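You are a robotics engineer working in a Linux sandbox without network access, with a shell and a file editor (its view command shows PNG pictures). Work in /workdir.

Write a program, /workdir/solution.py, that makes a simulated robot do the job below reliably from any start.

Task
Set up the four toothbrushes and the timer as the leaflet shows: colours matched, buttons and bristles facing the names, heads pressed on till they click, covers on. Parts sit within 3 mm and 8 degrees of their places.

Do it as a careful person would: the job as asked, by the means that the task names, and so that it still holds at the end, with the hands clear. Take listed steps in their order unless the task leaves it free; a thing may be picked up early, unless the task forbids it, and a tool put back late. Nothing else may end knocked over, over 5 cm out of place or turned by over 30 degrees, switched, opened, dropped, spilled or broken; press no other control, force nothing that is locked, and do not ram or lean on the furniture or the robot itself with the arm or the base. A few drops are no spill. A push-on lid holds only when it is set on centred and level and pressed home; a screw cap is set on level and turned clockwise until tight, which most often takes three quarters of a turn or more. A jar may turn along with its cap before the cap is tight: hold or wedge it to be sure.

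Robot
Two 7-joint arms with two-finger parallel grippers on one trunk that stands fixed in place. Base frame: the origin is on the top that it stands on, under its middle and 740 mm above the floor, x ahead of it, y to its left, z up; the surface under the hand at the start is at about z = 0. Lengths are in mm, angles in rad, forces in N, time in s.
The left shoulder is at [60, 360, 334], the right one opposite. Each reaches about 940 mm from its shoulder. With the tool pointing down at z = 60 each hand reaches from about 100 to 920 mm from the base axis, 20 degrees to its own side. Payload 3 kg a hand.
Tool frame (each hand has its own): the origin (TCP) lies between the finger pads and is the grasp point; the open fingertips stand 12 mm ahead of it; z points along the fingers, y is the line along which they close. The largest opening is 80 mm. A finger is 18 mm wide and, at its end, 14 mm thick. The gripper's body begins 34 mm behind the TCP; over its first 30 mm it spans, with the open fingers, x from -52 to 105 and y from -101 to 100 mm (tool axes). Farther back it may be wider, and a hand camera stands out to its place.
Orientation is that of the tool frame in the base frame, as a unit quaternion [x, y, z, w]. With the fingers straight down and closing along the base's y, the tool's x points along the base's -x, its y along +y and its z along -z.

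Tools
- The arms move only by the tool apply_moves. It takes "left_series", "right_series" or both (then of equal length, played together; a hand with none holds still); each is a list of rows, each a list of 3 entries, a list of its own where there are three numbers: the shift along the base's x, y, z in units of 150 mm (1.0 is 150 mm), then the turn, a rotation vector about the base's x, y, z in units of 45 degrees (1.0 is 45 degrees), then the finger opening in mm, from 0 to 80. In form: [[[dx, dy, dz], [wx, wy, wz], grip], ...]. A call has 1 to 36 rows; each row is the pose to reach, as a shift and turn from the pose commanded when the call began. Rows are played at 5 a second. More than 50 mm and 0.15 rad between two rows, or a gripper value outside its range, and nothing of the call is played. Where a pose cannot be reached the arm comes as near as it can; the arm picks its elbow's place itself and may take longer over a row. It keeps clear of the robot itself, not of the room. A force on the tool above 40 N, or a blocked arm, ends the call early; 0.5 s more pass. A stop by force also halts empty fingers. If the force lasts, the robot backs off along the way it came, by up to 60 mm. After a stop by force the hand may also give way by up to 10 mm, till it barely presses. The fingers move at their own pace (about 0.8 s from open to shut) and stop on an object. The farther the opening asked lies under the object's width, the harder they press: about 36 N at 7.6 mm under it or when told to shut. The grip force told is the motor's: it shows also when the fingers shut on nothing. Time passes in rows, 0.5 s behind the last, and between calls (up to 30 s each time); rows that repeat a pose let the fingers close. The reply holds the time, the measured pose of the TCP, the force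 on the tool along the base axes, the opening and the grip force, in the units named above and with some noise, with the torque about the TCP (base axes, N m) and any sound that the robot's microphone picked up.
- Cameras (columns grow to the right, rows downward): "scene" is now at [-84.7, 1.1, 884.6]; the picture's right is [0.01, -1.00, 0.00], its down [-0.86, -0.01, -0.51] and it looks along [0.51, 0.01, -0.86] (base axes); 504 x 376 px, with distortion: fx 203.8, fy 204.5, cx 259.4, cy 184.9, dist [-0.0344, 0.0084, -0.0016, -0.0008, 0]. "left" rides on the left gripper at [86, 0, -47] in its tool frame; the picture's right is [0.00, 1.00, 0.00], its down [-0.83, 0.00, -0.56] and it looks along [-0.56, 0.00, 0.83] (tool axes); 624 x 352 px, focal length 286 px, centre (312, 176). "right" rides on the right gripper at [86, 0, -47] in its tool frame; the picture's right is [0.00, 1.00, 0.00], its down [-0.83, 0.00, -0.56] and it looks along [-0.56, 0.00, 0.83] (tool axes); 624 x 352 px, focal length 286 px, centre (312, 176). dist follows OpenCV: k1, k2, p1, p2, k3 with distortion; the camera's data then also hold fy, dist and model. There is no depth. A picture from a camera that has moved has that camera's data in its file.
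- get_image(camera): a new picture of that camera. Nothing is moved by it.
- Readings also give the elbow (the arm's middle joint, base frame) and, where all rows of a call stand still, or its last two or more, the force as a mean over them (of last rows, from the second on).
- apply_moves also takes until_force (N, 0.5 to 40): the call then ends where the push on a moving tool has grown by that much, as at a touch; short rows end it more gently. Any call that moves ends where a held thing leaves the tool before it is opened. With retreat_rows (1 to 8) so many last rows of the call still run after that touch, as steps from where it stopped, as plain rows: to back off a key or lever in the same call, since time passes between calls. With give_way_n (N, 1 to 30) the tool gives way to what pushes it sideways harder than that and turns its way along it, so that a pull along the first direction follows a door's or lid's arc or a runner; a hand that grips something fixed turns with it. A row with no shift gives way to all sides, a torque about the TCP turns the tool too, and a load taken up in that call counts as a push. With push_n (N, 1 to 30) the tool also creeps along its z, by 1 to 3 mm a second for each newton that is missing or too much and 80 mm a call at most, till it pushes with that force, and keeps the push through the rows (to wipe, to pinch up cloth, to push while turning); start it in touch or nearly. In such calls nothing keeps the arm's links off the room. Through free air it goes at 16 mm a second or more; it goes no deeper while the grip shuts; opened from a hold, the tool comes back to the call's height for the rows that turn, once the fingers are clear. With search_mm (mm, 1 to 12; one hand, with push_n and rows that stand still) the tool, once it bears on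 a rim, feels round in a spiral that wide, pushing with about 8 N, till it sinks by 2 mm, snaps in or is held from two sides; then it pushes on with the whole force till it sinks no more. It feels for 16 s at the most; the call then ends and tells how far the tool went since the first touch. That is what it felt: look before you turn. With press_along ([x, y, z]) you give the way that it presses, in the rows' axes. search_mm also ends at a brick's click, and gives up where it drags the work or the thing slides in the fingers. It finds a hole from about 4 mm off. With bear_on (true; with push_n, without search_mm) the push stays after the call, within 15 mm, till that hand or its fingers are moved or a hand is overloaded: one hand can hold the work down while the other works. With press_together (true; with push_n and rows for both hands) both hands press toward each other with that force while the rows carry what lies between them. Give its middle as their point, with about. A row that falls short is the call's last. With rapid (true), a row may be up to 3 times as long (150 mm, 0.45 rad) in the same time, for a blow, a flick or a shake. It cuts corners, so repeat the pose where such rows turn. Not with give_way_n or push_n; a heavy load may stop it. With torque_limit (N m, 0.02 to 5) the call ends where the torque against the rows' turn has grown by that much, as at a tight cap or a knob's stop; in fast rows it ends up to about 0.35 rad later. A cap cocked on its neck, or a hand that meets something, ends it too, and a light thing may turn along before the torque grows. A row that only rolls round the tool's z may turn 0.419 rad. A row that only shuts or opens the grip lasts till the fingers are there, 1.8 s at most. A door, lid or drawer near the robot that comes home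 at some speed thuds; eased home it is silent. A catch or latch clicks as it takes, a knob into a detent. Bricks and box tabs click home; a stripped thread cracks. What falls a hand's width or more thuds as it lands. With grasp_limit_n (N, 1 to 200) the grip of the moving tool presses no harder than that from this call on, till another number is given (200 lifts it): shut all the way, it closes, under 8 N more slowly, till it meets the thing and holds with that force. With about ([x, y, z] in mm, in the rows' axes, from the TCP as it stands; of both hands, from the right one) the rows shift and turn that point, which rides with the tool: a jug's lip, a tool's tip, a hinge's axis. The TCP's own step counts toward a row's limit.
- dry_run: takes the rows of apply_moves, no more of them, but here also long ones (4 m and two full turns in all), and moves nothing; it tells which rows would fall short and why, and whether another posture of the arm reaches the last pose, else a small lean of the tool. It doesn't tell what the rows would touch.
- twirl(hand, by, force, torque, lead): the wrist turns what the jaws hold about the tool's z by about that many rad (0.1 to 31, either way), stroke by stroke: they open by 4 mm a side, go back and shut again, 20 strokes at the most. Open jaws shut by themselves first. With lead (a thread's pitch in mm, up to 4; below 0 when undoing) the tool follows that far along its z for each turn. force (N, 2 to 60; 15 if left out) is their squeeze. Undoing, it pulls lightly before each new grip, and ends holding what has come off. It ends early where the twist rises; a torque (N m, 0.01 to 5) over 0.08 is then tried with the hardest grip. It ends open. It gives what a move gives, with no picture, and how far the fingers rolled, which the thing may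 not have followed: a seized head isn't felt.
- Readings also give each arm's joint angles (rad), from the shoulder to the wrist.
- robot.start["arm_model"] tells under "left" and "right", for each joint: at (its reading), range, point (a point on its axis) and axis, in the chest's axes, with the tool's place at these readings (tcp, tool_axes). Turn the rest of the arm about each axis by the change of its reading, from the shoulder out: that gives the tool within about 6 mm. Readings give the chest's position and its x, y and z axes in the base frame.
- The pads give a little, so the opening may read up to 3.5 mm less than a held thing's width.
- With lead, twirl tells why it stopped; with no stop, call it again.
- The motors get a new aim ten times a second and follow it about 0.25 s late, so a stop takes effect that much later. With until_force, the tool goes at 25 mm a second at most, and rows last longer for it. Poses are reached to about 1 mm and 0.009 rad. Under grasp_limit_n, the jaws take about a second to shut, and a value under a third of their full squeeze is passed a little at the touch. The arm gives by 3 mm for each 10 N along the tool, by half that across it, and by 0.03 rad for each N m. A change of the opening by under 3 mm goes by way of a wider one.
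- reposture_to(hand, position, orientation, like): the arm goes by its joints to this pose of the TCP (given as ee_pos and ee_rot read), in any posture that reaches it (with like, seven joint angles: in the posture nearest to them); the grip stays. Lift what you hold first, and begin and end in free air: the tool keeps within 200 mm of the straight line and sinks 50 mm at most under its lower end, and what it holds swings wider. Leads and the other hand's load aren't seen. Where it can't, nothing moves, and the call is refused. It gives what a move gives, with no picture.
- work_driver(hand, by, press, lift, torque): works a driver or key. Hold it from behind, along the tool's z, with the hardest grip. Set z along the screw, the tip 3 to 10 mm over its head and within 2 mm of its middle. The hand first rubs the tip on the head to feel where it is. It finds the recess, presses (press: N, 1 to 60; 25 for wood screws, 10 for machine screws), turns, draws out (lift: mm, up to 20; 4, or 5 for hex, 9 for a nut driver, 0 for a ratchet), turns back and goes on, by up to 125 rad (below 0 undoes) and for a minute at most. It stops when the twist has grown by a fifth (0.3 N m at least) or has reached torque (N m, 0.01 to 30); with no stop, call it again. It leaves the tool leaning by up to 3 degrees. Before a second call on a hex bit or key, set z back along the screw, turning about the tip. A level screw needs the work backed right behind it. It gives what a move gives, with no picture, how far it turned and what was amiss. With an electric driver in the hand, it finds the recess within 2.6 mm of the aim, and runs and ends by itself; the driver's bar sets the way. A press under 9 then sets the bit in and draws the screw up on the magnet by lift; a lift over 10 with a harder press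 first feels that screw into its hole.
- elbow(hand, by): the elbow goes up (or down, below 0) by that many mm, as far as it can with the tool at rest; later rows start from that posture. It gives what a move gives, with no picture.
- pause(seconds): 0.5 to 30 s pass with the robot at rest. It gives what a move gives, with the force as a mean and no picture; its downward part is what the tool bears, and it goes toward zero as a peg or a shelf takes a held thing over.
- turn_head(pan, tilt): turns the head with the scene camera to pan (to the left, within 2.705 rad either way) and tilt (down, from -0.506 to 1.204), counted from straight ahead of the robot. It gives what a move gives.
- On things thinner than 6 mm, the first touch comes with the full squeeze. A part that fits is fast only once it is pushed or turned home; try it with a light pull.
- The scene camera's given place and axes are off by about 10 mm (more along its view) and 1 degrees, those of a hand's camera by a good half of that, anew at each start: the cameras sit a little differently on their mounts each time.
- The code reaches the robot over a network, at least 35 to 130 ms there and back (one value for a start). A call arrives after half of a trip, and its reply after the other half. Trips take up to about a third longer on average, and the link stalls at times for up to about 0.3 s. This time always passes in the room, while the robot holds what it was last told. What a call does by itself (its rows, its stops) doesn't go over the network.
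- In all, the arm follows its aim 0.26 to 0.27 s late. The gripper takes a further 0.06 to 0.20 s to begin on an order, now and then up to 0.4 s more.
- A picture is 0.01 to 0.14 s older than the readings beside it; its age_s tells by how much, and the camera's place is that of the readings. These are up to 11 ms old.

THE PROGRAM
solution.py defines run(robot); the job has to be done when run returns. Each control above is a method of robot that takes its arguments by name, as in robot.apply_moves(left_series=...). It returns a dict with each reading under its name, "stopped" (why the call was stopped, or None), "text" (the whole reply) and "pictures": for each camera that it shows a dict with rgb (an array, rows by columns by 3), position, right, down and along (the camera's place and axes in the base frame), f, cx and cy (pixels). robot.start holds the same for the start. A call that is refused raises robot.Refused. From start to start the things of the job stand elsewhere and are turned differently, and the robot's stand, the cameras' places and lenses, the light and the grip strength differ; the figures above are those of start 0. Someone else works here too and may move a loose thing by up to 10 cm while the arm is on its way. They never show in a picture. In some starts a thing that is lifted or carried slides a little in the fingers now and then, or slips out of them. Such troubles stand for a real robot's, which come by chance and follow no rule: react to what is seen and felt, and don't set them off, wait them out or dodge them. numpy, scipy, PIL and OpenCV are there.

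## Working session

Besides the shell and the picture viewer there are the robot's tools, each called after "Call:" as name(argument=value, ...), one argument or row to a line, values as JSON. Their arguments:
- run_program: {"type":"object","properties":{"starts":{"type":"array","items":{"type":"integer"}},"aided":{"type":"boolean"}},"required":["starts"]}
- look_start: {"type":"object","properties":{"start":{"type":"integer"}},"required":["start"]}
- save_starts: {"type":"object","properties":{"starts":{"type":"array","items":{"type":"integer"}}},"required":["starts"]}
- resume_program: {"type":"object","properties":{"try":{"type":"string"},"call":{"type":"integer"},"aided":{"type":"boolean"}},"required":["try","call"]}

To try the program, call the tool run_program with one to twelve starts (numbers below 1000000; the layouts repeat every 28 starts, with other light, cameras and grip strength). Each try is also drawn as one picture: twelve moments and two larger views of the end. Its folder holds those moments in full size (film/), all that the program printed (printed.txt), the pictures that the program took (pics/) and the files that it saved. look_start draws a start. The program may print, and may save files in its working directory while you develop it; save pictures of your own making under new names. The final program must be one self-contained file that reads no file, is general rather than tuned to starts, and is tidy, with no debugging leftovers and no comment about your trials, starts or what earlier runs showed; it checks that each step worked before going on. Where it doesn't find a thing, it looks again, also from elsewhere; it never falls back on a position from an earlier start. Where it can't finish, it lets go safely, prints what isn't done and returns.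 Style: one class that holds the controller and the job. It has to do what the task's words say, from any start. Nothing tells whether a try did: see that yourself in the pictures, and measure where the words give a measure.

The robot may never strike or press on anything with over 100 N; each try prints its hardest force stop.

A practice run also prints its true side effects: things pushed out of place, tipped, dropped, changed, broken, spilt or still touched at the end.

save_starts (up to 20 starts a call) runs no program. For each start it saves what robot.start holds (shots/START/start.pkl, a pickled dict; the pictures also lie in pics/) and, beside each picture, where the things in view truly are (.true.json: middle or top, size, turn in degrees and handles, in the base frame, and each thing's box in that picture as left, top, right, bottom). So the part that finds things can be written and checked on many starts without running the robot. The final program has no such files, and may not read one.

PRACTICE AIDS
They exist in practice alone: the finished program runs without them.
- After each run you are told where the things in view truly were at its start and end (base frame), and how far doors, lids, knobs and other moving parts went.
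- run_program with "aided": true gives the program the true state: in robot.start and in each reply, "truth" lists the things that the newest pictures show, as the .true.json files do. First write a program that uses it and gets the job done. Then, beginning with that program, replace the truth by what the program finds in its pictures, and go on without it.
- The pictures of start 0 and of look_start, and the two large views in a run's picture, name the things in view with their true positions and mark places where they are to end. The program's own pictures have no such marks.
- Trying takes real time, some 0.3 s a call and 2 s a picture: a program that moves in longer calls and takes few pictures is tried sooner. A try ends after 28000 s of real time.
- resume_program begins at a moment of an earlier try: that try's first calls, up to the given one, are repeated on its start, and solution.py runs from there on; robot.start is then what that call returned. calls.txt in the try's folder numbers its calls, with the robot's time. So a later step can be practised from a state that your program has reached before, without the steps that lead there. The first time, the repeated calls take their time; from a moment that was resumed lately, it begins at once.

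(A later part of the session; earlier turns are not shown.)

```bash
cd /workdir; sed -n 143,156p src/b_things.py; cat src/d_vision.py
```

```text
# For each kind of part: its length and radius, the turn (degrees) after which it looks the same, the share
# of its outline that proves it, what it sits on, its seat's offset and height, the depth over which it slides
# home and the force that seats it. A hold is its height, its spins about the axis, the width there and its cost.
ANY_SPIN = range(0, 360, 15)
KINDS = {
    "timer": Record(length=94, radius=13, period=15, proof=0.45, base="stand", offset=0, height=8, depth=22, force=7,
                    holds=[(86, ANY_SPIN, 25, 0)] + [(z, ANY_SPIN, 24.5, 8) for z in (60, 38, 18)]),
    "handle": Record(length=148, radius=13, period=360, proof=0.45, base="stand", offset=0, height=8, depth=22, force=7,
                     holds=[(119, range(45, 136, 15), 23.5, 0), (119, range(150, 391, 15), 23.5, 3),
                            (100, ANY_SPIN, 25, 5), (65, ANY_SPIN, 25, 9)]),
    "ring": Record(length=8, radius=10, period=15, proof=0.45, base="handle", offset=0, height=126, depth=8, force=5,
                   holds=[(14, ANY_SPIN, 20, 0)]),
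    "head": Record(length=80, radius=7, period=360, proof=0.28, base="handle", offset=0, height=134, depth=22, force=22,
                   holds=[(70, (90, 270), 11.5, 0), (18, ANY_SPIN, 13, 12)]),

    # ------------------------------------------------------------------------------------- seeing
    def new_view(self, picture):
        """A picture with what goes with it. Its camera's axes are finer than the tool's reading."""
        hand, tool, axes = self.hand, self.tool(), np.eye(4)
        axes[:3, :3] = Rotation.from_matrix(np.c_[picture["right"], picture["down"], picture["along"]]).as_matrix()
        fine = move(*tool[:3, 3]) @ axes @ inv(MOUNT) @ move(*MOUNT[:3, 3])
        self.slants.append(rotation_vector(tool @ inv(fine)))
        image = picture["rgb"].astype("f4")
        logs = np.log(cv2.GaussianBlur(image, (0, 0), 0.7) + 8)
        relief = cv2.morphologyEx(logs[..., 2], cv2.MORPH_TOPHAT, np.ones((21, 21)))
        tone = np.dstack([logs[..., :2] - logs[..., 1:], relief])
        sample = tone[::6, ::6, :2].reshape(-1, 2)
        wood = sample[(abs(sample - WOOD) < 0.1).all(1)]
        if len(wood) > len(sample) / 4:
            self.casts[hand].append(np.median(wood, 0) - WOOD)
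        tone[..., :2] -= np.median(self.casts[hand] or [0], 0)
        return Record(hand=hand, image=image, tone=tone, likeness={}, tool=fine, opening=self.opening(),
                      focal=float(picture["f"]), centre=np.array([picture["cx"], picture["cy"]], "f4") - 0.5)

    def snap(self):
        """Takes a picture with the hand at work, once it is at rest."""
        self.call("pause", seconds=0.5)
        picture = self.call("get_image", camera=self.hand)["pictures"][self.hand]
        view = self.new_view(picture)
        if self.load:
            self.load.pose = self.tool_in(view) @ inv(self.grasp.pose)
        return view

    def look_at(self, point, azimuth, pitch, distance):
        """Looks at a point from as near the given direction as the arm can; gives one view or none."""
        obstacles, best = self.obstacles(self.hand, blanket=True), (np.inf, None)
        options = [((swing / 25) ** 2 + (dip / 12) ** 2 + (scale != 1), azimuth + swing, pitch + dip, distance * scale)
                   for swing, dip, scale in product(range(-180, 180, 20), (0, -12, 12, 24), (1, 1.2, 0.85, 1.5))]
        for cost, azimuth, pitch, distance in sorted(options):
            if cost < best[0] and pitch <= 92:
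                camera = move(*point) @ turn(Z, azimuth * DEG) @ turn(Y, (pitch + 90) * DEG) @ turn(Z, 90 * DEG) @ move(z=-distance)
                effort, joints = self.reach(self.hand, camera @ inv(MOUNT), 80, obstacles, 10, bool(self.load))
                best = min(best, (cost + effort, joints), key=lambda option: option[0])
        if best[0] == np.inf:
            return []
        self.grip = self.grip if self.load else 80
        self.travel(best[1])
        return [self.snap()]

    def tool_in(self, view):
        tool = view.tool.copy()
        tool[:3, :3] = twist([0, 0, 0, *np.mean(self.slants, 0)])[:3, :3] @ tool[:3, :3]
        return tool

    def camera(self, view):
        return self.tool_in(view) @ self.mounts[view.hand]

    @staticmethod
    def project(view, pose, points):
        """Pixels of points whose frame has the given pose in the camera."""
        points = transform(pose, points)
        return view.centre + view.focal * points[..., :2] / np.maximum(points[..., 2:], 5)

    def render(self, view, things):
        """Paints the fingers and the things from far to near: each pixel holds the number of a piece."""
        base = inv(self.camera(view))
        bodies = [(Record(pieces=finger_pieces(view.opening)), inv(self.mounts[view.hand]))]
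        bodies += [(thing, base @ thing.pose) for thing in things if thing.pose is not None]
        shown = []
        for (thing, pose), piece in ((body, piece) for body in bodies for piece in body[0].pieces):
            points = piece.points[transform(pose, piece.points)[:, Z] > 8]
            if len(points):
                pixels = self.project(view, pose, points).astype("f4")
                hull = cv2.convexHull(pixels, returnPoints=False)[:, 0]
                shown.append(Record(thing=thing, colour=piece.colour, lines=piece.lines, points=points[hull],
                                    pixels=pixels[hull], depth=norm(transform(pose, piece.centre))))
        shown.sort(key=lambda piece: (piece.colour != "grey", -piece.depth))
        canvas = np.zeros(view.image.shape[:2], "u1")
        for number, piece in enumerate(shown, 1):
            cv2.fillConvexPoly(canvas, np.rint(piece.pixels * 8).astype("i4"), number, shift=3)
        return canvas, shown

    def evidence(self, thing, poses, views, marks=None):
        """How well the pictures bear out each pose, up to about 1. What other things explain counts for nothing."""
        marks = marks or thing.marks
        places = [transform(np.asarray(poses), points).reshape(-1, 3).astype("f4") for _, _, points in marks]
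        sums, counts = np.zeros((2, len(marks), len(poses)))
        for view in views:
            canvas = self.render(view, [other for other in self.things if other is not thing and other.kind != "tray"])[0]
            free = np.pad(cv2.dilate(canvas, np.ones((3, 3)))[1:-1, 1:-1] == 0, 1).ravel()
            height, width = canvas.shape
            for k, (colour, _, _) in enumerate(marks):
                if colour not in view.likeness:
                    view.likeness[colour] = likeness(colour, view.tone).ravel().astype("f2")
                u, v = self.project(view, inv(self.camera(view)).astype("f4"), places[k]).T + 0.5
                index = (v.clip(0, height - 1).astype(int) * width + u.clip(0, width - 1).astype(int)).reshape(len(poses), -1)
                counts[k] += free[index].mean(1)
                sums[k] += (free[index] * view.likeness[colour][index]).mean(1, dtype="f4")
        return np.array([mark[1] for mark in marks]) @ (sums / (counts + 0.3))

    def best_of(self, thing, poses, views):
        scores = self.evidence(thing, poses, views)
        return poses[scores.argmax()], scores.max()

    def climb(self, thing, pose, views, spread):
        """Improves a pose by trying ever nearer ones; the spread is for shifts (mm) and turns (degrees)."""
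        middle = np.vstack([mark[2] for mark in thing.marks]).mean(0, keepdims=True)
        for share in (1, 0.7, 0.4):
            centre = move(*transform(pose, middle)[0])
            changes = self.random.normal(size=(300, 6)) * per_radian(spread) * share
            changes[0] = 0
            scores = self.evidence(thing, centre @ twist(changes) @ inv(centre) @ pose, views)
            pose = centre @ twist(changes[scores.argsort()[-8:]].mean(0)) @ inv(centre) @ pose
        return pose, scores.max()

    def sweep(self, thing, views, attitudes, area, step=5):
        """The best pose in an area (low and high corner) for a thing that rests in one of the attitudes."""
        colour, _, points = thing.marks[0]
        middles = transform(attitudes, points).mean(1)
        grid = np.mgrid[area[0][X]:area[1][X]:step, area[0][Y]:area[1][Y]:step, 0:1].reshape(3, -1).T
        if thing.kind in KINDS:
            grid[:, Z] = self.floor_at(grid)
        spots = twist(np.c_[grid, 0 * grid])
        patch = circles(100 if thing.kind == "tray" else 3 if thing.kind == "head" else 7, middles[0, Z])
        hints = self.evidence(thing, spots, views, [(colour, 1, patch)])
        centred = np.array([move(*-middle[:2]) @ attitude for middle, attitude in zip(middles, attitudes)])
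        return self.best_of(thing, (spots[hints.argsort()[-300:], None] @ centred).reshape(-1, 4, 4), views)

    def edges(self, thing, view, span):
        """Matches the thing's visible outline and lines with edges up to so many pixels away.

        A row holds a point, its edge's pixel, normal and quality, and then the quality all along the normal."""
        canvas, shown = self.render(view, self.things)
        pose, found = inv(self.camera(view)) @ thing.pose, [np.zeros((0, 9 + 4 * span))]
        colours = np.array([None] + [piece.colour if piece.thing is thing else None for piece in shown])
        sunk = thing.kind in ("handle", "timer") and not is_lying(thing)
        for number, piece in enumerate(shown, 1):
            for curve in [piece.points, *piece.lines] if colours[number] and len(piece.points) > 2 else []:
                corners = self.project(view, pose, curve[:, :3])
                sides = np.roll(corners, -1, 0) - corners
                lengths = norm(sides, axis=1) + 1e-6
                along = np.arange(0.5, lengths.sum(), max(2, lengths.sum() / 150))
                k = np.searchsorted(lengths.cumsum()[:-1], along)
                share = ((along - lengths.cumsum()[k]) / lengths[k] + 1)[:, None]
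                points = curve[k] * (1 - share) + np.roll(curve, -1, 0)[k] * share
                points, faces, normals = points[:, :3], points[:, 3:], sides[k][:, ::-1] / lengths[k, None] * (1, -1)
                pixels = self.project(view, pose, points)
                inner, outer = (canvas[tuple(np.rint(pixels + step * normals).clip(0, np.array(canvas.shape[::-1]) - 1)
                                             .astype(int).T[::-1])] for step in (-1.5, 2.5))
                keep = ((pixels > 3) & (pixels < np.array(canvas.shape[::-1]) - 4)).all(1)
                keep &= transform(thing.pose, points)[:, Z] > (31 if sunk else -10)
                if faces.size:
                    rays = inv(pose)[:3, 3] - points
                    keep &= (inner == number) & (outer == number) & ((rays * faces).sum(1) > 0.15 * norm(rays, axis=1))
                else:
                    keep &= (inner == number) & (outer < number) & (colours[outer] != piece.colour)
                if keep.any():
                    edges = self.step_edges(view, pixels[keep], normals[keep], span, piece.colour, faces.size > 0)
                    found.append(np.c_[points[keep], edges])
        return np.vstack(found)

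    @staticmethod
    def step_edges(view, pixels, normals, span, colour, crease):
        """Finds along each normal where the colour ends or, for a crease, where it has a step of any kind."""
        offsets = np.arange(-span - 2, span + 2.1, 0.5)
        lines = pixels[:, None] + offsets[:, None] * normals[:, None]

        def read(image, aside=0.0):
            places = (lines + aside * normals[:, None, ::-1] * (1, -1)).astype("f4")
            return cv2.remap(image, places, None, cv2.INTER_LINEAR, borderMode=cv2.BORDER_REPLICATE)

        profile = (read(view.image, -0.8) + read(view.image) + read(view.image, 0.8)) / 3
        slope = norm(profile[:, 2:] - profile[:, :-2], axis=2)[:, 2:-2]
        before, here, after = slope[:, :-2], slope[:, 1:-1], slope[:, 2:]
        unlike = unlikeness(colour, read(view.tone))
        inside, outside = np.minimum(unlike[:, :-8], unlike[:, 1:-7]), unlike[:, 8:]
        quality = ((here > before) & (here >= after)) * here ** 2 / (here ** 2 + 60)
        if crease:
            quality /= 1 + (np.minimum(inside, outside) / 2.5) ** 2
        else:
            quality *= (0.6 + (outside - inside) / 4).clip(0, 1) / (1 + (inside / 2.5) ** 2)
        best = np.arange(len(pixels)), (quality * np.exp(-0.5 * (offsets[4:-4] / span) ** 2)).argmax(1)
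        bend = np.minimum(before[best] - 2 * here[best] + after[best], -1e-3)
        offset = offsets[4:-4][best[1]] + (0.25 * (before[best] - after[best]) / bend).clip(-0.25, 0.25)
        return np.c_[pixels + offset[:, None] * normals, normals, quality[best], quality]

    def misses(self, view, pose, matches):
        """How many pixels the outline lies off its matched edges, for a pose in the camera."""
        return ((self.project(view, pose, matches[:, :3]) - matches[:, 3:5]) * matches[:, 5:7]).sum(1)

    def fit(self, thing, views, spread, frame=None):
        """Refines a thing's pose on its edges and gives the share of them that the pictures bear out.

        The spread tells how far it may shift (mm) and turn (degrees) in a frame, by default at its foot.
        A wide search by trial comes first, then least squares on the nearest edges."""
        frame = move(*thing.pose[:3, 3]) if frame is None else frame
        scale, relative, change = per_radian(spread), inv(frame) @ thing.pose, np.zeros(6)
        cameras = [inv(self.camera(view)) @ frame for view in views]
        for span in (24, 3, 2):
            matches = [self.edges(thing, view, span) for view in views]
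            quality, profiles = np.split(np.vstack(matches)[:, 7:], [1], 1)

            def misses(trial):
                pose = twist(trial * scale) @ relative
                return np.concatenate([self.misses(view, camera @ pose, found)
                                       for view, camera, found in zip(views, cameras, matches)])

            slopes = np.stack([misses(change + step) - misses(change) for step in np.eye(6) / 100], 1) * 100
            if span > 3:
                change = self.best_change(profiles, slopes)
            for tolerance in (1.5, 1, 0.7) if span <= 3 else ():
                error = misses(change)
                weighted = slopes.T * quality[:, 0] / (1 + (error / tolerance) ** 2)
                change -= np.linalg.solve(weighted @ slopes + np.eye(6), weighted @ error + change)
            thing.pose = frame @ twist(change * scale) @ relative
        return (quality[:, 0] / (1 + misses(change) ** 4)).sum() / (len(quality) + 5)

    def best_change(self, profiles, slopes):
        """The change of a pose, in units of its spread, that lays the most points on edges."""
        every = 1 + len(slopes) // 400
        profiles, slopes, change = profiles[::every], slopes[::every], np.zeros(6)
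        steps = np.arange(profiles.shape[1]) / 2
        for share, blur in ((1.3, 1.5), (0.5, 1.2), (0.2, 0.8)):
            smooth = (profiles @ np.exp(-0.5 * ((steps[:, None] - steps) / blur) ** 2)).clip(0, 1)
            trials = change + self.random.normal(size=(1500, 6)) * share * slopes.any(0)
            trials[0] = change
            index = (trials @ slopes.T * 2 + len(steps) / 2).clip(0, len(steps) - 1).astype(int)
            scores = smooth[np.arange(len(slopes)), index].sum(1) / (len(slopes) + 5) - 0.004 * (trials ** 2).sum(1)
            change = trials[scores.argmax()]
        return change

    def calibrate(self, views):
        """Finds how each camera really sits on its hand, together with the stand's pose, from the name labels.

        Gives the share of their outlines that fits then, for the worse camera."""
        stand, mounts, change = self.stand.pose, dict(self.mounts), np.zeros(15)
        scale = np.r_[20, 20, 0.2, np.tile([4, 4, 7, 0.01, 0.01, 0.01], 2)]

        def apply(trial):
            trial = trial * scale
            self.stand.pose = stand @ move(*trial[:2]) @ turn(Z, trial[2])
            self.mounts = {hand: mounts[hand] @ twist(six) for hand, six in zip(HANDS, trial[3:].reshape(2, 6))}

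        def misses(trial, matches):
            apply(trial)
            return np.concatenate([self.misses(view, inv(tool @ self.mounts[view.hand]) @ self.stand.pose, found)
                                   for view, tool, found in matches] + [trial * 0.5])

        for leeway in (8, 3, 0.5):
            matches = []
            for view in views:
                apply(change)
                support = self.fit(self.stand, [view], (leeway, leeway, leeway / 2, 0, 0, leeway / 6))
                found = self.edges(self.stand, view, 2)
                matches.append((view, self.tool_in(view), found[(found[:, 7] > 0.3) & (support > 0.4)]))
            change = least_squares(misses, change, loss="soft_l1", f_scale=0.3, max_nfev=20, args=[matches]).x
        apply(change)
        return min(self.fit(self.stand, [view for view in views if view.hand == hand], np.zeros(6)) for hand in HANDS)

    def face(self, handle, views):
        """Turns a handle's pose about its axis if the white panel with the button is seen well off its place."""
        around = yaws(1)
        points = transform(around, np.array([(0, -PANEL_RADIUS, z) for z in (44, 49, 60, 65, 70, 91, 96)], float))
        votes = np.zeros(len(around))
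        for view in views:
            pose = inv(self.camera(view)) @ handle.pose
            toward = inv(pose)[:3, 3] - points
            facing = (toward * points)[..., :2].sum(2) / norm(toward, axis=2) / PANEL_RADIUS
            pixels = self.project(view, pose, points).astype("f4")
            canvas, shown = self.render(view, self.things)
            own = [number for number, piece in enumerate(shown, 1) if piece.thing is handle]
            weight = np.isin(cv2.remap(canvas, pixels, None, cv2.INTER_NEAREST), own) * (facing - 0.25).clip(0)
            tone = cv2.remap(view.tone, pixels, None, cv2.INTER_LINEAR)
            colour, white = (unlikeness(name, tone) * COLOURS[name][2] for name in (handle.colour, "white"))
            votes += (weight * ((colour - white) / 0.05).clip(-1, 1)).sum(1) * (200 / norm(pose[:3, 3])) ** 2
        change = 180 - abs(np.arange(360) - 180)
        scores = sum(np.roll(votes, shift) for shift in np.flatnonzero(change < PANEL_ANGLE)) - 0.1 * change.clip(0, 50)
        if change[scores.argmax()] > 6:
            handle.pose = handle.pose @ around[scores.argmax()]
```

```bash
cd /workdir; cat src/e_job.py
```

```text
    # ------------------------------------------------------------------------------------ finding
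    def survey(self):
        """Looks the table over, with both hands unless one holds a part, and after a trouble from other places."""
        views = []
        for hand in [self.hand] if self.load else sorted(HANDS, key=lambda hand: hand != self.hand):
            self.use(hand)
            for look in SURVEY:
                x, y, azimuth, pitch, distance = look + self.random.uniform(-1, 1, 5) * (40, 40, 25, 5, 20) * (self.troubles > 0)
                views += self.look_at((x, y * SIDE[hand], 0), azimuth * SIDE[hand], pitch, distance)
        return views

    def look_at_stand(self, height=30):
        return [view for along, azimuth, pitch, distance in STAND_LOOKS for view in
                self.look_at((self.stand.pose @ move(along, -25, height))[:3, 3], azimuth * SIDE[self.hand], pitch, distance)]

    def table(self):
        return (60, self.walls[1].pose[Y, 3]), (self.walls[2].pose[X, 3], self.walls[0].pose[Y, 3])

    def floor_at(self, points):
        """The height of the tray, stand or table under each point."""
        heights = np.zeros(len(points))
        for thing, half_x, half_y, height in [(self.stand, 145, 50, 30)] + [(tray, 120, 100, 4) for tray in self.trays]:
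            heights[(abs(transform(inv(thing.pose), points)[:, :2]) < (half_x, half_y)).all(1)] = height
        return heights

    def find_stand(self, views):
        pose, _ = self.sweep(self.stand, views, yaws(4), ((60, -450), (600, 450)), 7)
        pose, score = self.climb(self.stand, pose, views, (4, 4, 0, 0, 0, 2))
        if score < 0.35:
            raise RuntimeError("the stand was not found")
        self.stand.pose = pose

    def find_room(self, views):
        """Finds the leaflet and the foot of each wall."""
        pose, _ = self.best_of(self.leaflet, [move(x, y) @ turn(Z, (angle - 90) * DEG) for x, y, angle in
                                              product(range(380, 620, 7), range(-200, 201, 20), range(-15, 16, 3))], views)
        pose, score = self.climb(self.leaflet, pose, views, (4, 8, 0, 0, 0, 1))
        self.leaflet.pose = pose if score > 0.4 else None
        for wall, angle, offsets, nearest in zip(self.walls, (0, 180, -90), ([390], [-390], [-400, 400]), (480, 480, 640)):
            pose, score = self.best_of(wall, [turn(Z, angle * DEG) @ move(offset, distance) for offset in offsets
                                              for distance in range(nearest, 850, 5)], views)
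            wall.pose = pose if score > 0.3 else wall.pose

    def find_trays(self, views):
        for tray, side, fixtures in zip(self.trays, (1, -1), (HANDLE_TRAY, HEAD_TRAY)):
            area = (150, min(50 * side, 600 * side)), (600, max(50 * side, 600 * side))
            pose, _ = self.sweep(tray, views, turn(Z, -np.pi) @ yaws(6, 180), area, 8)
            tray.pose, score = self.climb(tray, pose, views, (4, 4, 0, 0, 0, 2))
            if score < 0.4:
                raise RuntimeError("a tray was not found")
            self.fit(tray, views, (8, 8, 0, 0, 0, 4))
            tray.bulk[5:] = [(move(x, y), radius, radius, 0, height, radius) for x, y, radius, height in fixtures]

    def guesses(self, part, views):
        """Poses for a part with their evidence: in a place made for it, else standing, else lying anywhere."""
        places = [self.seats(*step)[0] for step in self.steps()[:1] if step[0] == part.kind]
        if part.kind in TRAY_ROWS:
            number, y, z = TRAY_ROWS[part.kind]
            places += [self.trays[number].pose @ move(x + a, y + b, z) for x in ROW for a, b in product((-3, 0, 3), repeat=2)]
        if places:
            yield self.best_of(part, places, views)
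        pose, _ = self.sweep(part, views, move()[None], self.table())
        yield self.climb(part, pose, views, (2, 2, 0, 0, 0, 0))
        if part.kind != "ring":
            pose, _ = self.sweep(part, views, move(z=KINDS[part.kind].radius) @ yaws(12) @ turn(X, np.pi / 2), self.table())
            yield self.climb(part, pose, views, (3, 3, 3, 4, 4, 4))

    def find_part(self, part, views):
        """Takes the guess whose outline the pictures bear out best, and tells whether that is beyond doubt."""
        found = [(0.15, None)]
        for part.pose, score in self.guesses(part, views):
            if score > 0.25:
                found.append((self.refine(part, views, is_lying(part)), part.pose))
                if found[-1][0] > KINDS[part.kind].proof and not is_lying(part):
                    return True
        part.pose = max(found, key=lambda option: option[0])[1]
        return False

    def find_parts(self, views):
        for part in [part for part in self.parts if part.pose is None and not self.find_part(part, views)]:
            if part.pose is not None and not self.inspect(part):
                part.pose = None

    def refine(self, part, views, free=False):
        """Measures a part's pose closely and gives the share of its outline that the pictures bear out.

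        Its height and slant are kept unless they are set free; then it may also lie the other way round."""
        before, rule, found = part.pose, KINDS[part.kind], []
        spin = {"handle": 4, "head": 10, "cover": 10}.get(part.kind, 0)
        spread = (3, 3, 3, 4, 4, spin) if free else (3, 3, 0, 0, 0, 4 if is_lying(part) else spin)
        spins = yaws(30 if spin > 4 and not part.seat and (free or not is_lying(part)) else 360, rule.period)
        for ends, spun in product([move(), move(z=rule.length) @ turn(Y, np.pi)][:1 + free], spins):
            part.pose, middle = before @ ends @ spun, before @ ends @ spun @ move(z=rule.length / 2)
            frame = middle if free else move(*middle[:3, 3])
            if part.kind == "handle":
                self.fit(part, views, spread[:5] + (0,), frame)
                self.face(part, views)
            found.append((self.fit(part, views, spread, frame), part.pose))
        support, part.pose = max(found, key=lambda option: option[0])
        part.pose = min(part.pose @ yaws(rule.period), key=lambda pose: apart(pose, before)[1])
        return support

    def confirm(self, part, views, free=False):
        """Measures a part and tells whether it is there. Right where it is expected, a faint outline will do."""
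        expected = part.pose
        return self.refine(part, views, free) > (0.17 if apart(part.pose, expected)[0] < 2 else 0.3)

    def inspect(self, part):
        """Looks at a part from close by and from three sides; tells whether it is there."""
        middle, lying = (part.pose @ move(z=KINDS[part.kind].length / 2))[:3, 3], is_lying(part)
        self.use(HANDS[int(middle[Y] < 0)])
        views = [view for azimuth in (-80, 0, 80) for view in self.look_at(middle, azimuth, 62, 240)]
        if lying and views:
            part.pose, _ = self.climb(part, part.pose, views, (3, 3, 3, 4, 4, 4))
        return bool(views) and self.refine(part, views, lying) > 0.28

    def start_up(self):
        """Parks the arms, finds everything and calibrates the hand cameras on the stand."""
        for hand in HANDS:
            if abs(self.joints(hand) - PARKED).max() > 0.3:
                self.hand = hand
                self.back_off()
                self.use(None)
        views = self.survey()
        self.find_stand(views)
        self.find_room(views)
        close = self.look_at_stand()
        self.use(HANDS[self.hand == "left"])
        close += self.look_at_stand()
        if self.calibrate(views + close) < 0.6:
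            self.mounts = {hand: MOUNT for hand in HANDS}
            raise RuntimeError("the cameras could not be calibrated")
        self.find_room(views)
        self.find_trays(views)
        self.find_parts(views)

    def take_stock(self):
        """Looks everything over again and finds what is no longer where it was."""
        self.back_off()
        views, before = self.survey(), self.stand.pose
        if self.evidence(self.stand, [before], views)[0] < 0.6:
            self.find_stand(views)
        self.fit(self.stand, views, (3, 3, 0, 0, 0, 1.5))
        if apart(self.stand.pose, before)[0] < 1.5 and apart(self.stand.pose, before)[1] < 0.7:
            self.stand.pose = before
        for part in self.parts:
            if part.seat:
                part.pose = self.stand.pose @ inv(before) @ part.pose
        if not self.load:
            self.find_trays(views)
            for part in self.parts:
                if not part.seat and part.pose is not None and self.evidence(part, [part.pose], views)[0] < 0.3:
                    part.pose = None
            self.find_parts(views)

    # ----------------------------------------------------------------------------------- deciding
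    def seated(self, kind, name):
        return next((part for part in self.parts if part.kind == kind and part.seat == name), None)

    def loose(self, kind):
        return [part for part in self.parts if part.kind == kind and not part.seat and part.pose is not None]

    def steps(self):
        """What is not done yet, in the leaflet's order."""
        order = [("timer", "purple")] + list(product(("handle", "ring", "head", "cover"), LABELS))
        return [step for step in order if not self.seated(*step)]

    def seats(self, kind, name):
        """The poses in which a part of this kind sits rightly at a name's place."""
        rule = KINDS[kind]
        pose = self.stand.pose @ move(HOLES[name], 10.5, rule.height)
        if rule.base != "stand":
            base = self.seated(rule.base, name).pose
            pose[:2, 3] = (base @ move(0, rule.offset))[:2, 3]
        return pose @ yaws(rule.period)

    def free_spots(self, near, radius):
        """Places on the bare table with room around them and well off the stand, the nearest first."""
        spots = np.mgrid[230:560:30, -480:481:30, 15:16].reshape(3, -1).T
        room = np.sort(distances(spots, self.obstacles(self.hand)), 1)[:, 1]
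        room = np.minimum(room, distances(spots, np.array(prisms_of(self.stand, self.stand.pose)))[:, 0] - 25)
        spots = spots[(room > radius) & (self.floor_at(spots) == 0)]
        return [move(*spot[:2]) for spot in sorted(spots, key=lambda spot: norm(spot[:2] - near[:2]))]

    def plan_direct(self, part, name):
        """Plans a part's move to its seat with one grasp."""
        holds = [(hand, grasp) for hand, grasp in self.holds(part) if grasp.cost < 12 and grasp.failures < 2]
        return self.plan(part, None if self.load else part.pose, self.seats(part.kind, name), holds, name)

    def plan_aside(self, part, name=None):
        """Plans to stand a part on a free spot; given a name, so that a second grasp gets it to that seat.

        A lying part that cannot be stood up from where it is, is laid on a free spot first."""
        pose, seats = None if self.load else part.pose, self.seats(part.kind, name) if name else []
        takers = [hold for hold in self.holds(part) if self.load or self.stance(part, pose, *hold).cost < np.inf]
        putters = [(hand, grasp) for hand, grasp in product(HANDS, grasps_of(part.kind)) if takers and grasp.cost < 12
                   and any(self.stance(part, seat, hand, grasp).cost < np.inf for seat in seats)]
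        if not takers or name and not putters:
            return None
        near, half = (part.pose + self.stand.pose)[:3, 3] / 2, KINDS[part.kind].length / 2
        options = [spot @ yaws(30) for spot in self.free_spots(near, 45)[::2]]
        if is_lying(part):
            lying = move(z=KINDS[part.kind].radius) @ turn(X, np.pi / 2) @ turn(Z, np.arctan2(*part.pose[Z, :2])) @ move(z=-half)
            options += [[spot @ yaw @ lying] for spot in self.free_spots(near, half + 20)[::3] for yaw in yaws(45)]
        for targets in options:
            plan = self.plan(part, pose, targets, takers)
            if plan and (not name or self.plan(part, plan.target, seats, putters)):
                return plan
        return None

    def choose(self, kind, name):
        """Plans the next move for a step. A cover that the finished brushes would shut in is got out early."""
        brushes = prism(self.stand.pose @ move(0, 9), 124, 13, 0, 218)
        for cover in self.loose("cover") if not self.load and kind != "cover" else []:
            if all(self.stance(cover, cover.pose, *hold).cost > 25 for hold in self.holds(cover, [brushes])):
                plan = self.plan_aside(cover)
                if plan and plan.taking.cost < 20:
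                    return plan
        parts = [self.load] if self.load else [part for part in self.loose(kind) if part.colour in (name, "white", "aqua")]
        if self.load and self.load.kind != kind:
            name = None
        for planner in (self.plan_direct, self.plan_aside) if name else [self.plan_aside]:
            plans = [plan for part in parts for plan in [planner(part, name)] if plan]
            if plans:
                return min(plans, key=lambda plan: plan.cost)
        raise RuntimeError(f"the {kind} cannot be reached" if parts else f"the {kind} was not found")

    # ------------------------------------------------------------------------------------ working
    def pick(self, plan):
        """Takes a part from where it is seen to be; gives False if that calls for a new plan."""
        part, views = plan.part, []
        self.use(plan.hand)
        self.grip = plan.grasp.opening
        self.failed.append((plan.hand, part.pose @ plan.grasp.pose))
        self.travel(plan.taking.back.joints)
        self.set_grip(plan.grasp.opening)
        if "short by" in self.call("dry_run", **self.series([part.pose @ plan.grasp.pose]))["text"]:
            return False
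        for distance, leeway in ((45, 8), (30, 4)):
            expected = part.pose
            views.append(self.snap())
            if not self.confirm(part, views) or self.fit(part, views[-1:], np.zeros(6)) < 0.15:
                part.pose = None
                raise RuntimeError(f"the {part.kind} is not where it was seen")
            shift, angle = apart(part.pose, expected)
            if shift > leeway or angle > 8:
                self.failed.pop()
                return False
            tool = part.pose @ plan.grasp.pose
            self.settle(tool @ move(z=-distance), distance / 45)
        if not self.glide(tool, 8, until_force=5) and apart(self.tool(), tool)[0] > 3:
            raise RuntimeError(f"the fingers met something on the way to the {part.kind}")
        self.settle(tool, 0.4)
        self.set_grip(0)
        if abs(self.opening() - plan.grasp.width) > 2:
            raise RuntimeError(f"the fingers did not close well on the {part.kind}")
        self.failed.pop()
        pose = inv(part.pose) @ self.tool_in(self.snap())
        self.load, self.grasp = part, Record(**{**vars(plan.grasp), "pose": pose @ move(y=inv(pose)[Y, 3])})
        self.glide(move(z=plan.taking.above.hover) @ self.tool(), 15)
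        return True

    def measure_hold(self, view):
        """Sees how the part sits between the fingers, and takes that over where it has slid or turned."""
        part, tool = self.load, self.tool_in(view)
        expected = part.pose
        frame = tool @ turn(Y, np.arctan2(*self.grasp.pose[Z, [X, Z]]))
        if part.kind == "handle":
            self.face(part, [view])
        if self.fit(part, [view], (0.3, 0.2, 2, 0.3, 1.5, 4 * (part.kind == "handle")), frame) < 0.3:
            part.pose = expected
        elif apart(part.pose, expected)[0] < 1.2:
            part.pose = expected @ turn(Z, heading(inv(expected) @ part.pose))
        self.grasp.pose = inv(part.pose) @ tool

    def aim(self, plan):
        """Looks at the held part and at what is to take it, and gives the part's target anew."""
        view, rule = self.snap(), KINDS[self.load.kind]
        self.measure_hold(view)
        if not plan.name:
            return plan.target
        base = self.stand if rule.base == "stand" else self.seated(rule.base, plan.name)
        before = base.pose
        if self.fit(base, [view], (0.3, 0.3, 0, 0, 0, 0.05)) < 0.15:
            base.pose = before
            if len(self.edges(base, view, 2)) > 30 and not self.grasp.failures:
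                raise RuntimeError(f"the {base.kind} is not where it was seen")
        return min(self.seats(self.load.kind, plan.name), key=lambda pose: apart(pose, plan.target)[1])

    def insert(self, target, rule):
        """Slides the held part home and tells whether it felt so. Caught on the rim, it is tried a little aside."""
        self.clicked = False
        for radius, angle in [(0, 0)] + list(product((1, 2), np.arange(6) * np.pi / 3)):
            tool = move(radius * np.cos(angle), radius * np.sin(angle)) @ target @ self.grasp.pose
            if self.glide(move(z=rule.depth + 4) @ tool, 4, until_force=4):
                self.settle(move(z=rule.depth + 4) @ tool)
            self.glide(move(z=-6) @ tool, 2, until_force=min(rule.force, 9))
            if self.tool()[Z, 3] - tool[Z, 3] < rule.depth - 4.5:
                break
            self.glide(move(z=4) @ self.tool())
        else:
            raise RuntimeError(f"the {self.load.kind} does not go in")
        if self.load.kind != "head":
            return abs(self.tool()[Z, 3] - tool[Z, 3]) < 4
        for _ in range(2):
            if not self.clicked:
                self.glide(move(z=-12) @ tool, 2, until_force=rule.force - 8)
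        return self.clicked

    def verify(self, part, views):
        """Sees whether a part is where it was put. One that sits badly counts as loose again, except a
        head: its handle would come along with it."""
        target = part.pose
        if not self.confirm(part, views):
            part.pose = target
            if not self.inspect(part):
                part.pose = part.seat = None
                raise RuntimeError(f"the {part.kind} did not stay where it was put")
        if part.seat and part.kind != "head":
            shift, angle = min((apart(part.pose, seat) for seat in self.seats(part.kind, part.seat)), key=lambda error: error[1])
            if shift > 2.5 or angle > 4.5 and KINDS[part.kind].period > 15:
                part.seat = None

    def put(self, plan):
        """Carries the held part to its target, sets it down or home and sees that it sits rightly."""
        part = self.load
        self.travel(plan.putting.above.joints)
        self.settle(move(z=38) @ self.aim(plan) @ self.grasp.pose, 1)
        target = self.aim(plan)
        if plan.name:
            home = self.insert(target, KINDS[part.kind])
        else:
            home = not self.glide(move(z=-8) @ target @ self.grasp.pose, 2, until_force=3)
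        self.load, part.pose, part.seat = None, target, plan.name
        self.set_grip(self.grasp.opening)
        tool, views = self.tool(), []
        for distance in (40, plan.putting.back.hover):
            self.glide(tool @ move(z=-distance), 15)
            views.append(self.snap())
        self.verify(part, views)
        if not home and part.kind != "head":
            part.seat = None

    def back_off(self):
        """Gets the hand up and clear after a failed step."""
        if self.load:
            self.grasp.failures += 1
        elif self.hand and self.grip < 80:
            self.set_grip(min(80, max(self.grip, self.opening() + 11)))
        if self.hand and self.tool()[Z, 3] < 260:
            self.glide(move(z=HOVERS[1]) @ self.tool(), 15, until_force=15)

    def advance(self):
        """Does the next thing; gives False when there is none. The handles are looked over before the
        rings go on, and the timer and the covers at the end."""
        kind, name = (self.steps() or [(None, None)])[0]
        due = {"ring": ("handle",), None: ("timer", "cover")}.get(kind)
        if due and due not in self.reviewed:
            self.reviewed.add(due)
            views = self.look_at_stand(70 if kind else 140)
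            for part in self.parts:
                if part.kind in due:
                    self.verify(part, views)
        elif kind:
            plan = self.choose(kind, name)
            if self.load or self.pick(plan):
                self.put(plan)
        else:
            return False
        return True

    def finish(self):
        """Stands a part that is still held on the table, and takes the hands away."""
        if self.load or self.steps():
            self.back_off()
        plan = self.load and self.plan_aside(self.load)
        if plan:
            self.put(plan)
        elif self.load:
            self.glide(move(z=-self.tool()[Z, 3]) @ self.tool(), 5, until_force=3)
            self.load = None
            self.back_off()
        self.use(None)

    def run(self):
        looking, failures = self.start_up, (RuntimeError, self.robot.Refused)
        for _ in range(90):
            try:
                if looking:
                    looking()
                looking = None
                if not self.advance():
                    break
            except failures as trouble:
                print("Trouble:", trouble)
                looking, self.troubles = looking or self.take_stock, self.troubles + 1
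                if self.troubles > 11:
                    break
        try:
            self.finish()
        except failures as trouble:
            print("Trouble:", trouble)
        for kind, name in self.steps():
            print(f"Not done: the {kind} at the {'middle' if kind == 'timer' else name} place")


def run(robot):
    Station(robot).run()
```

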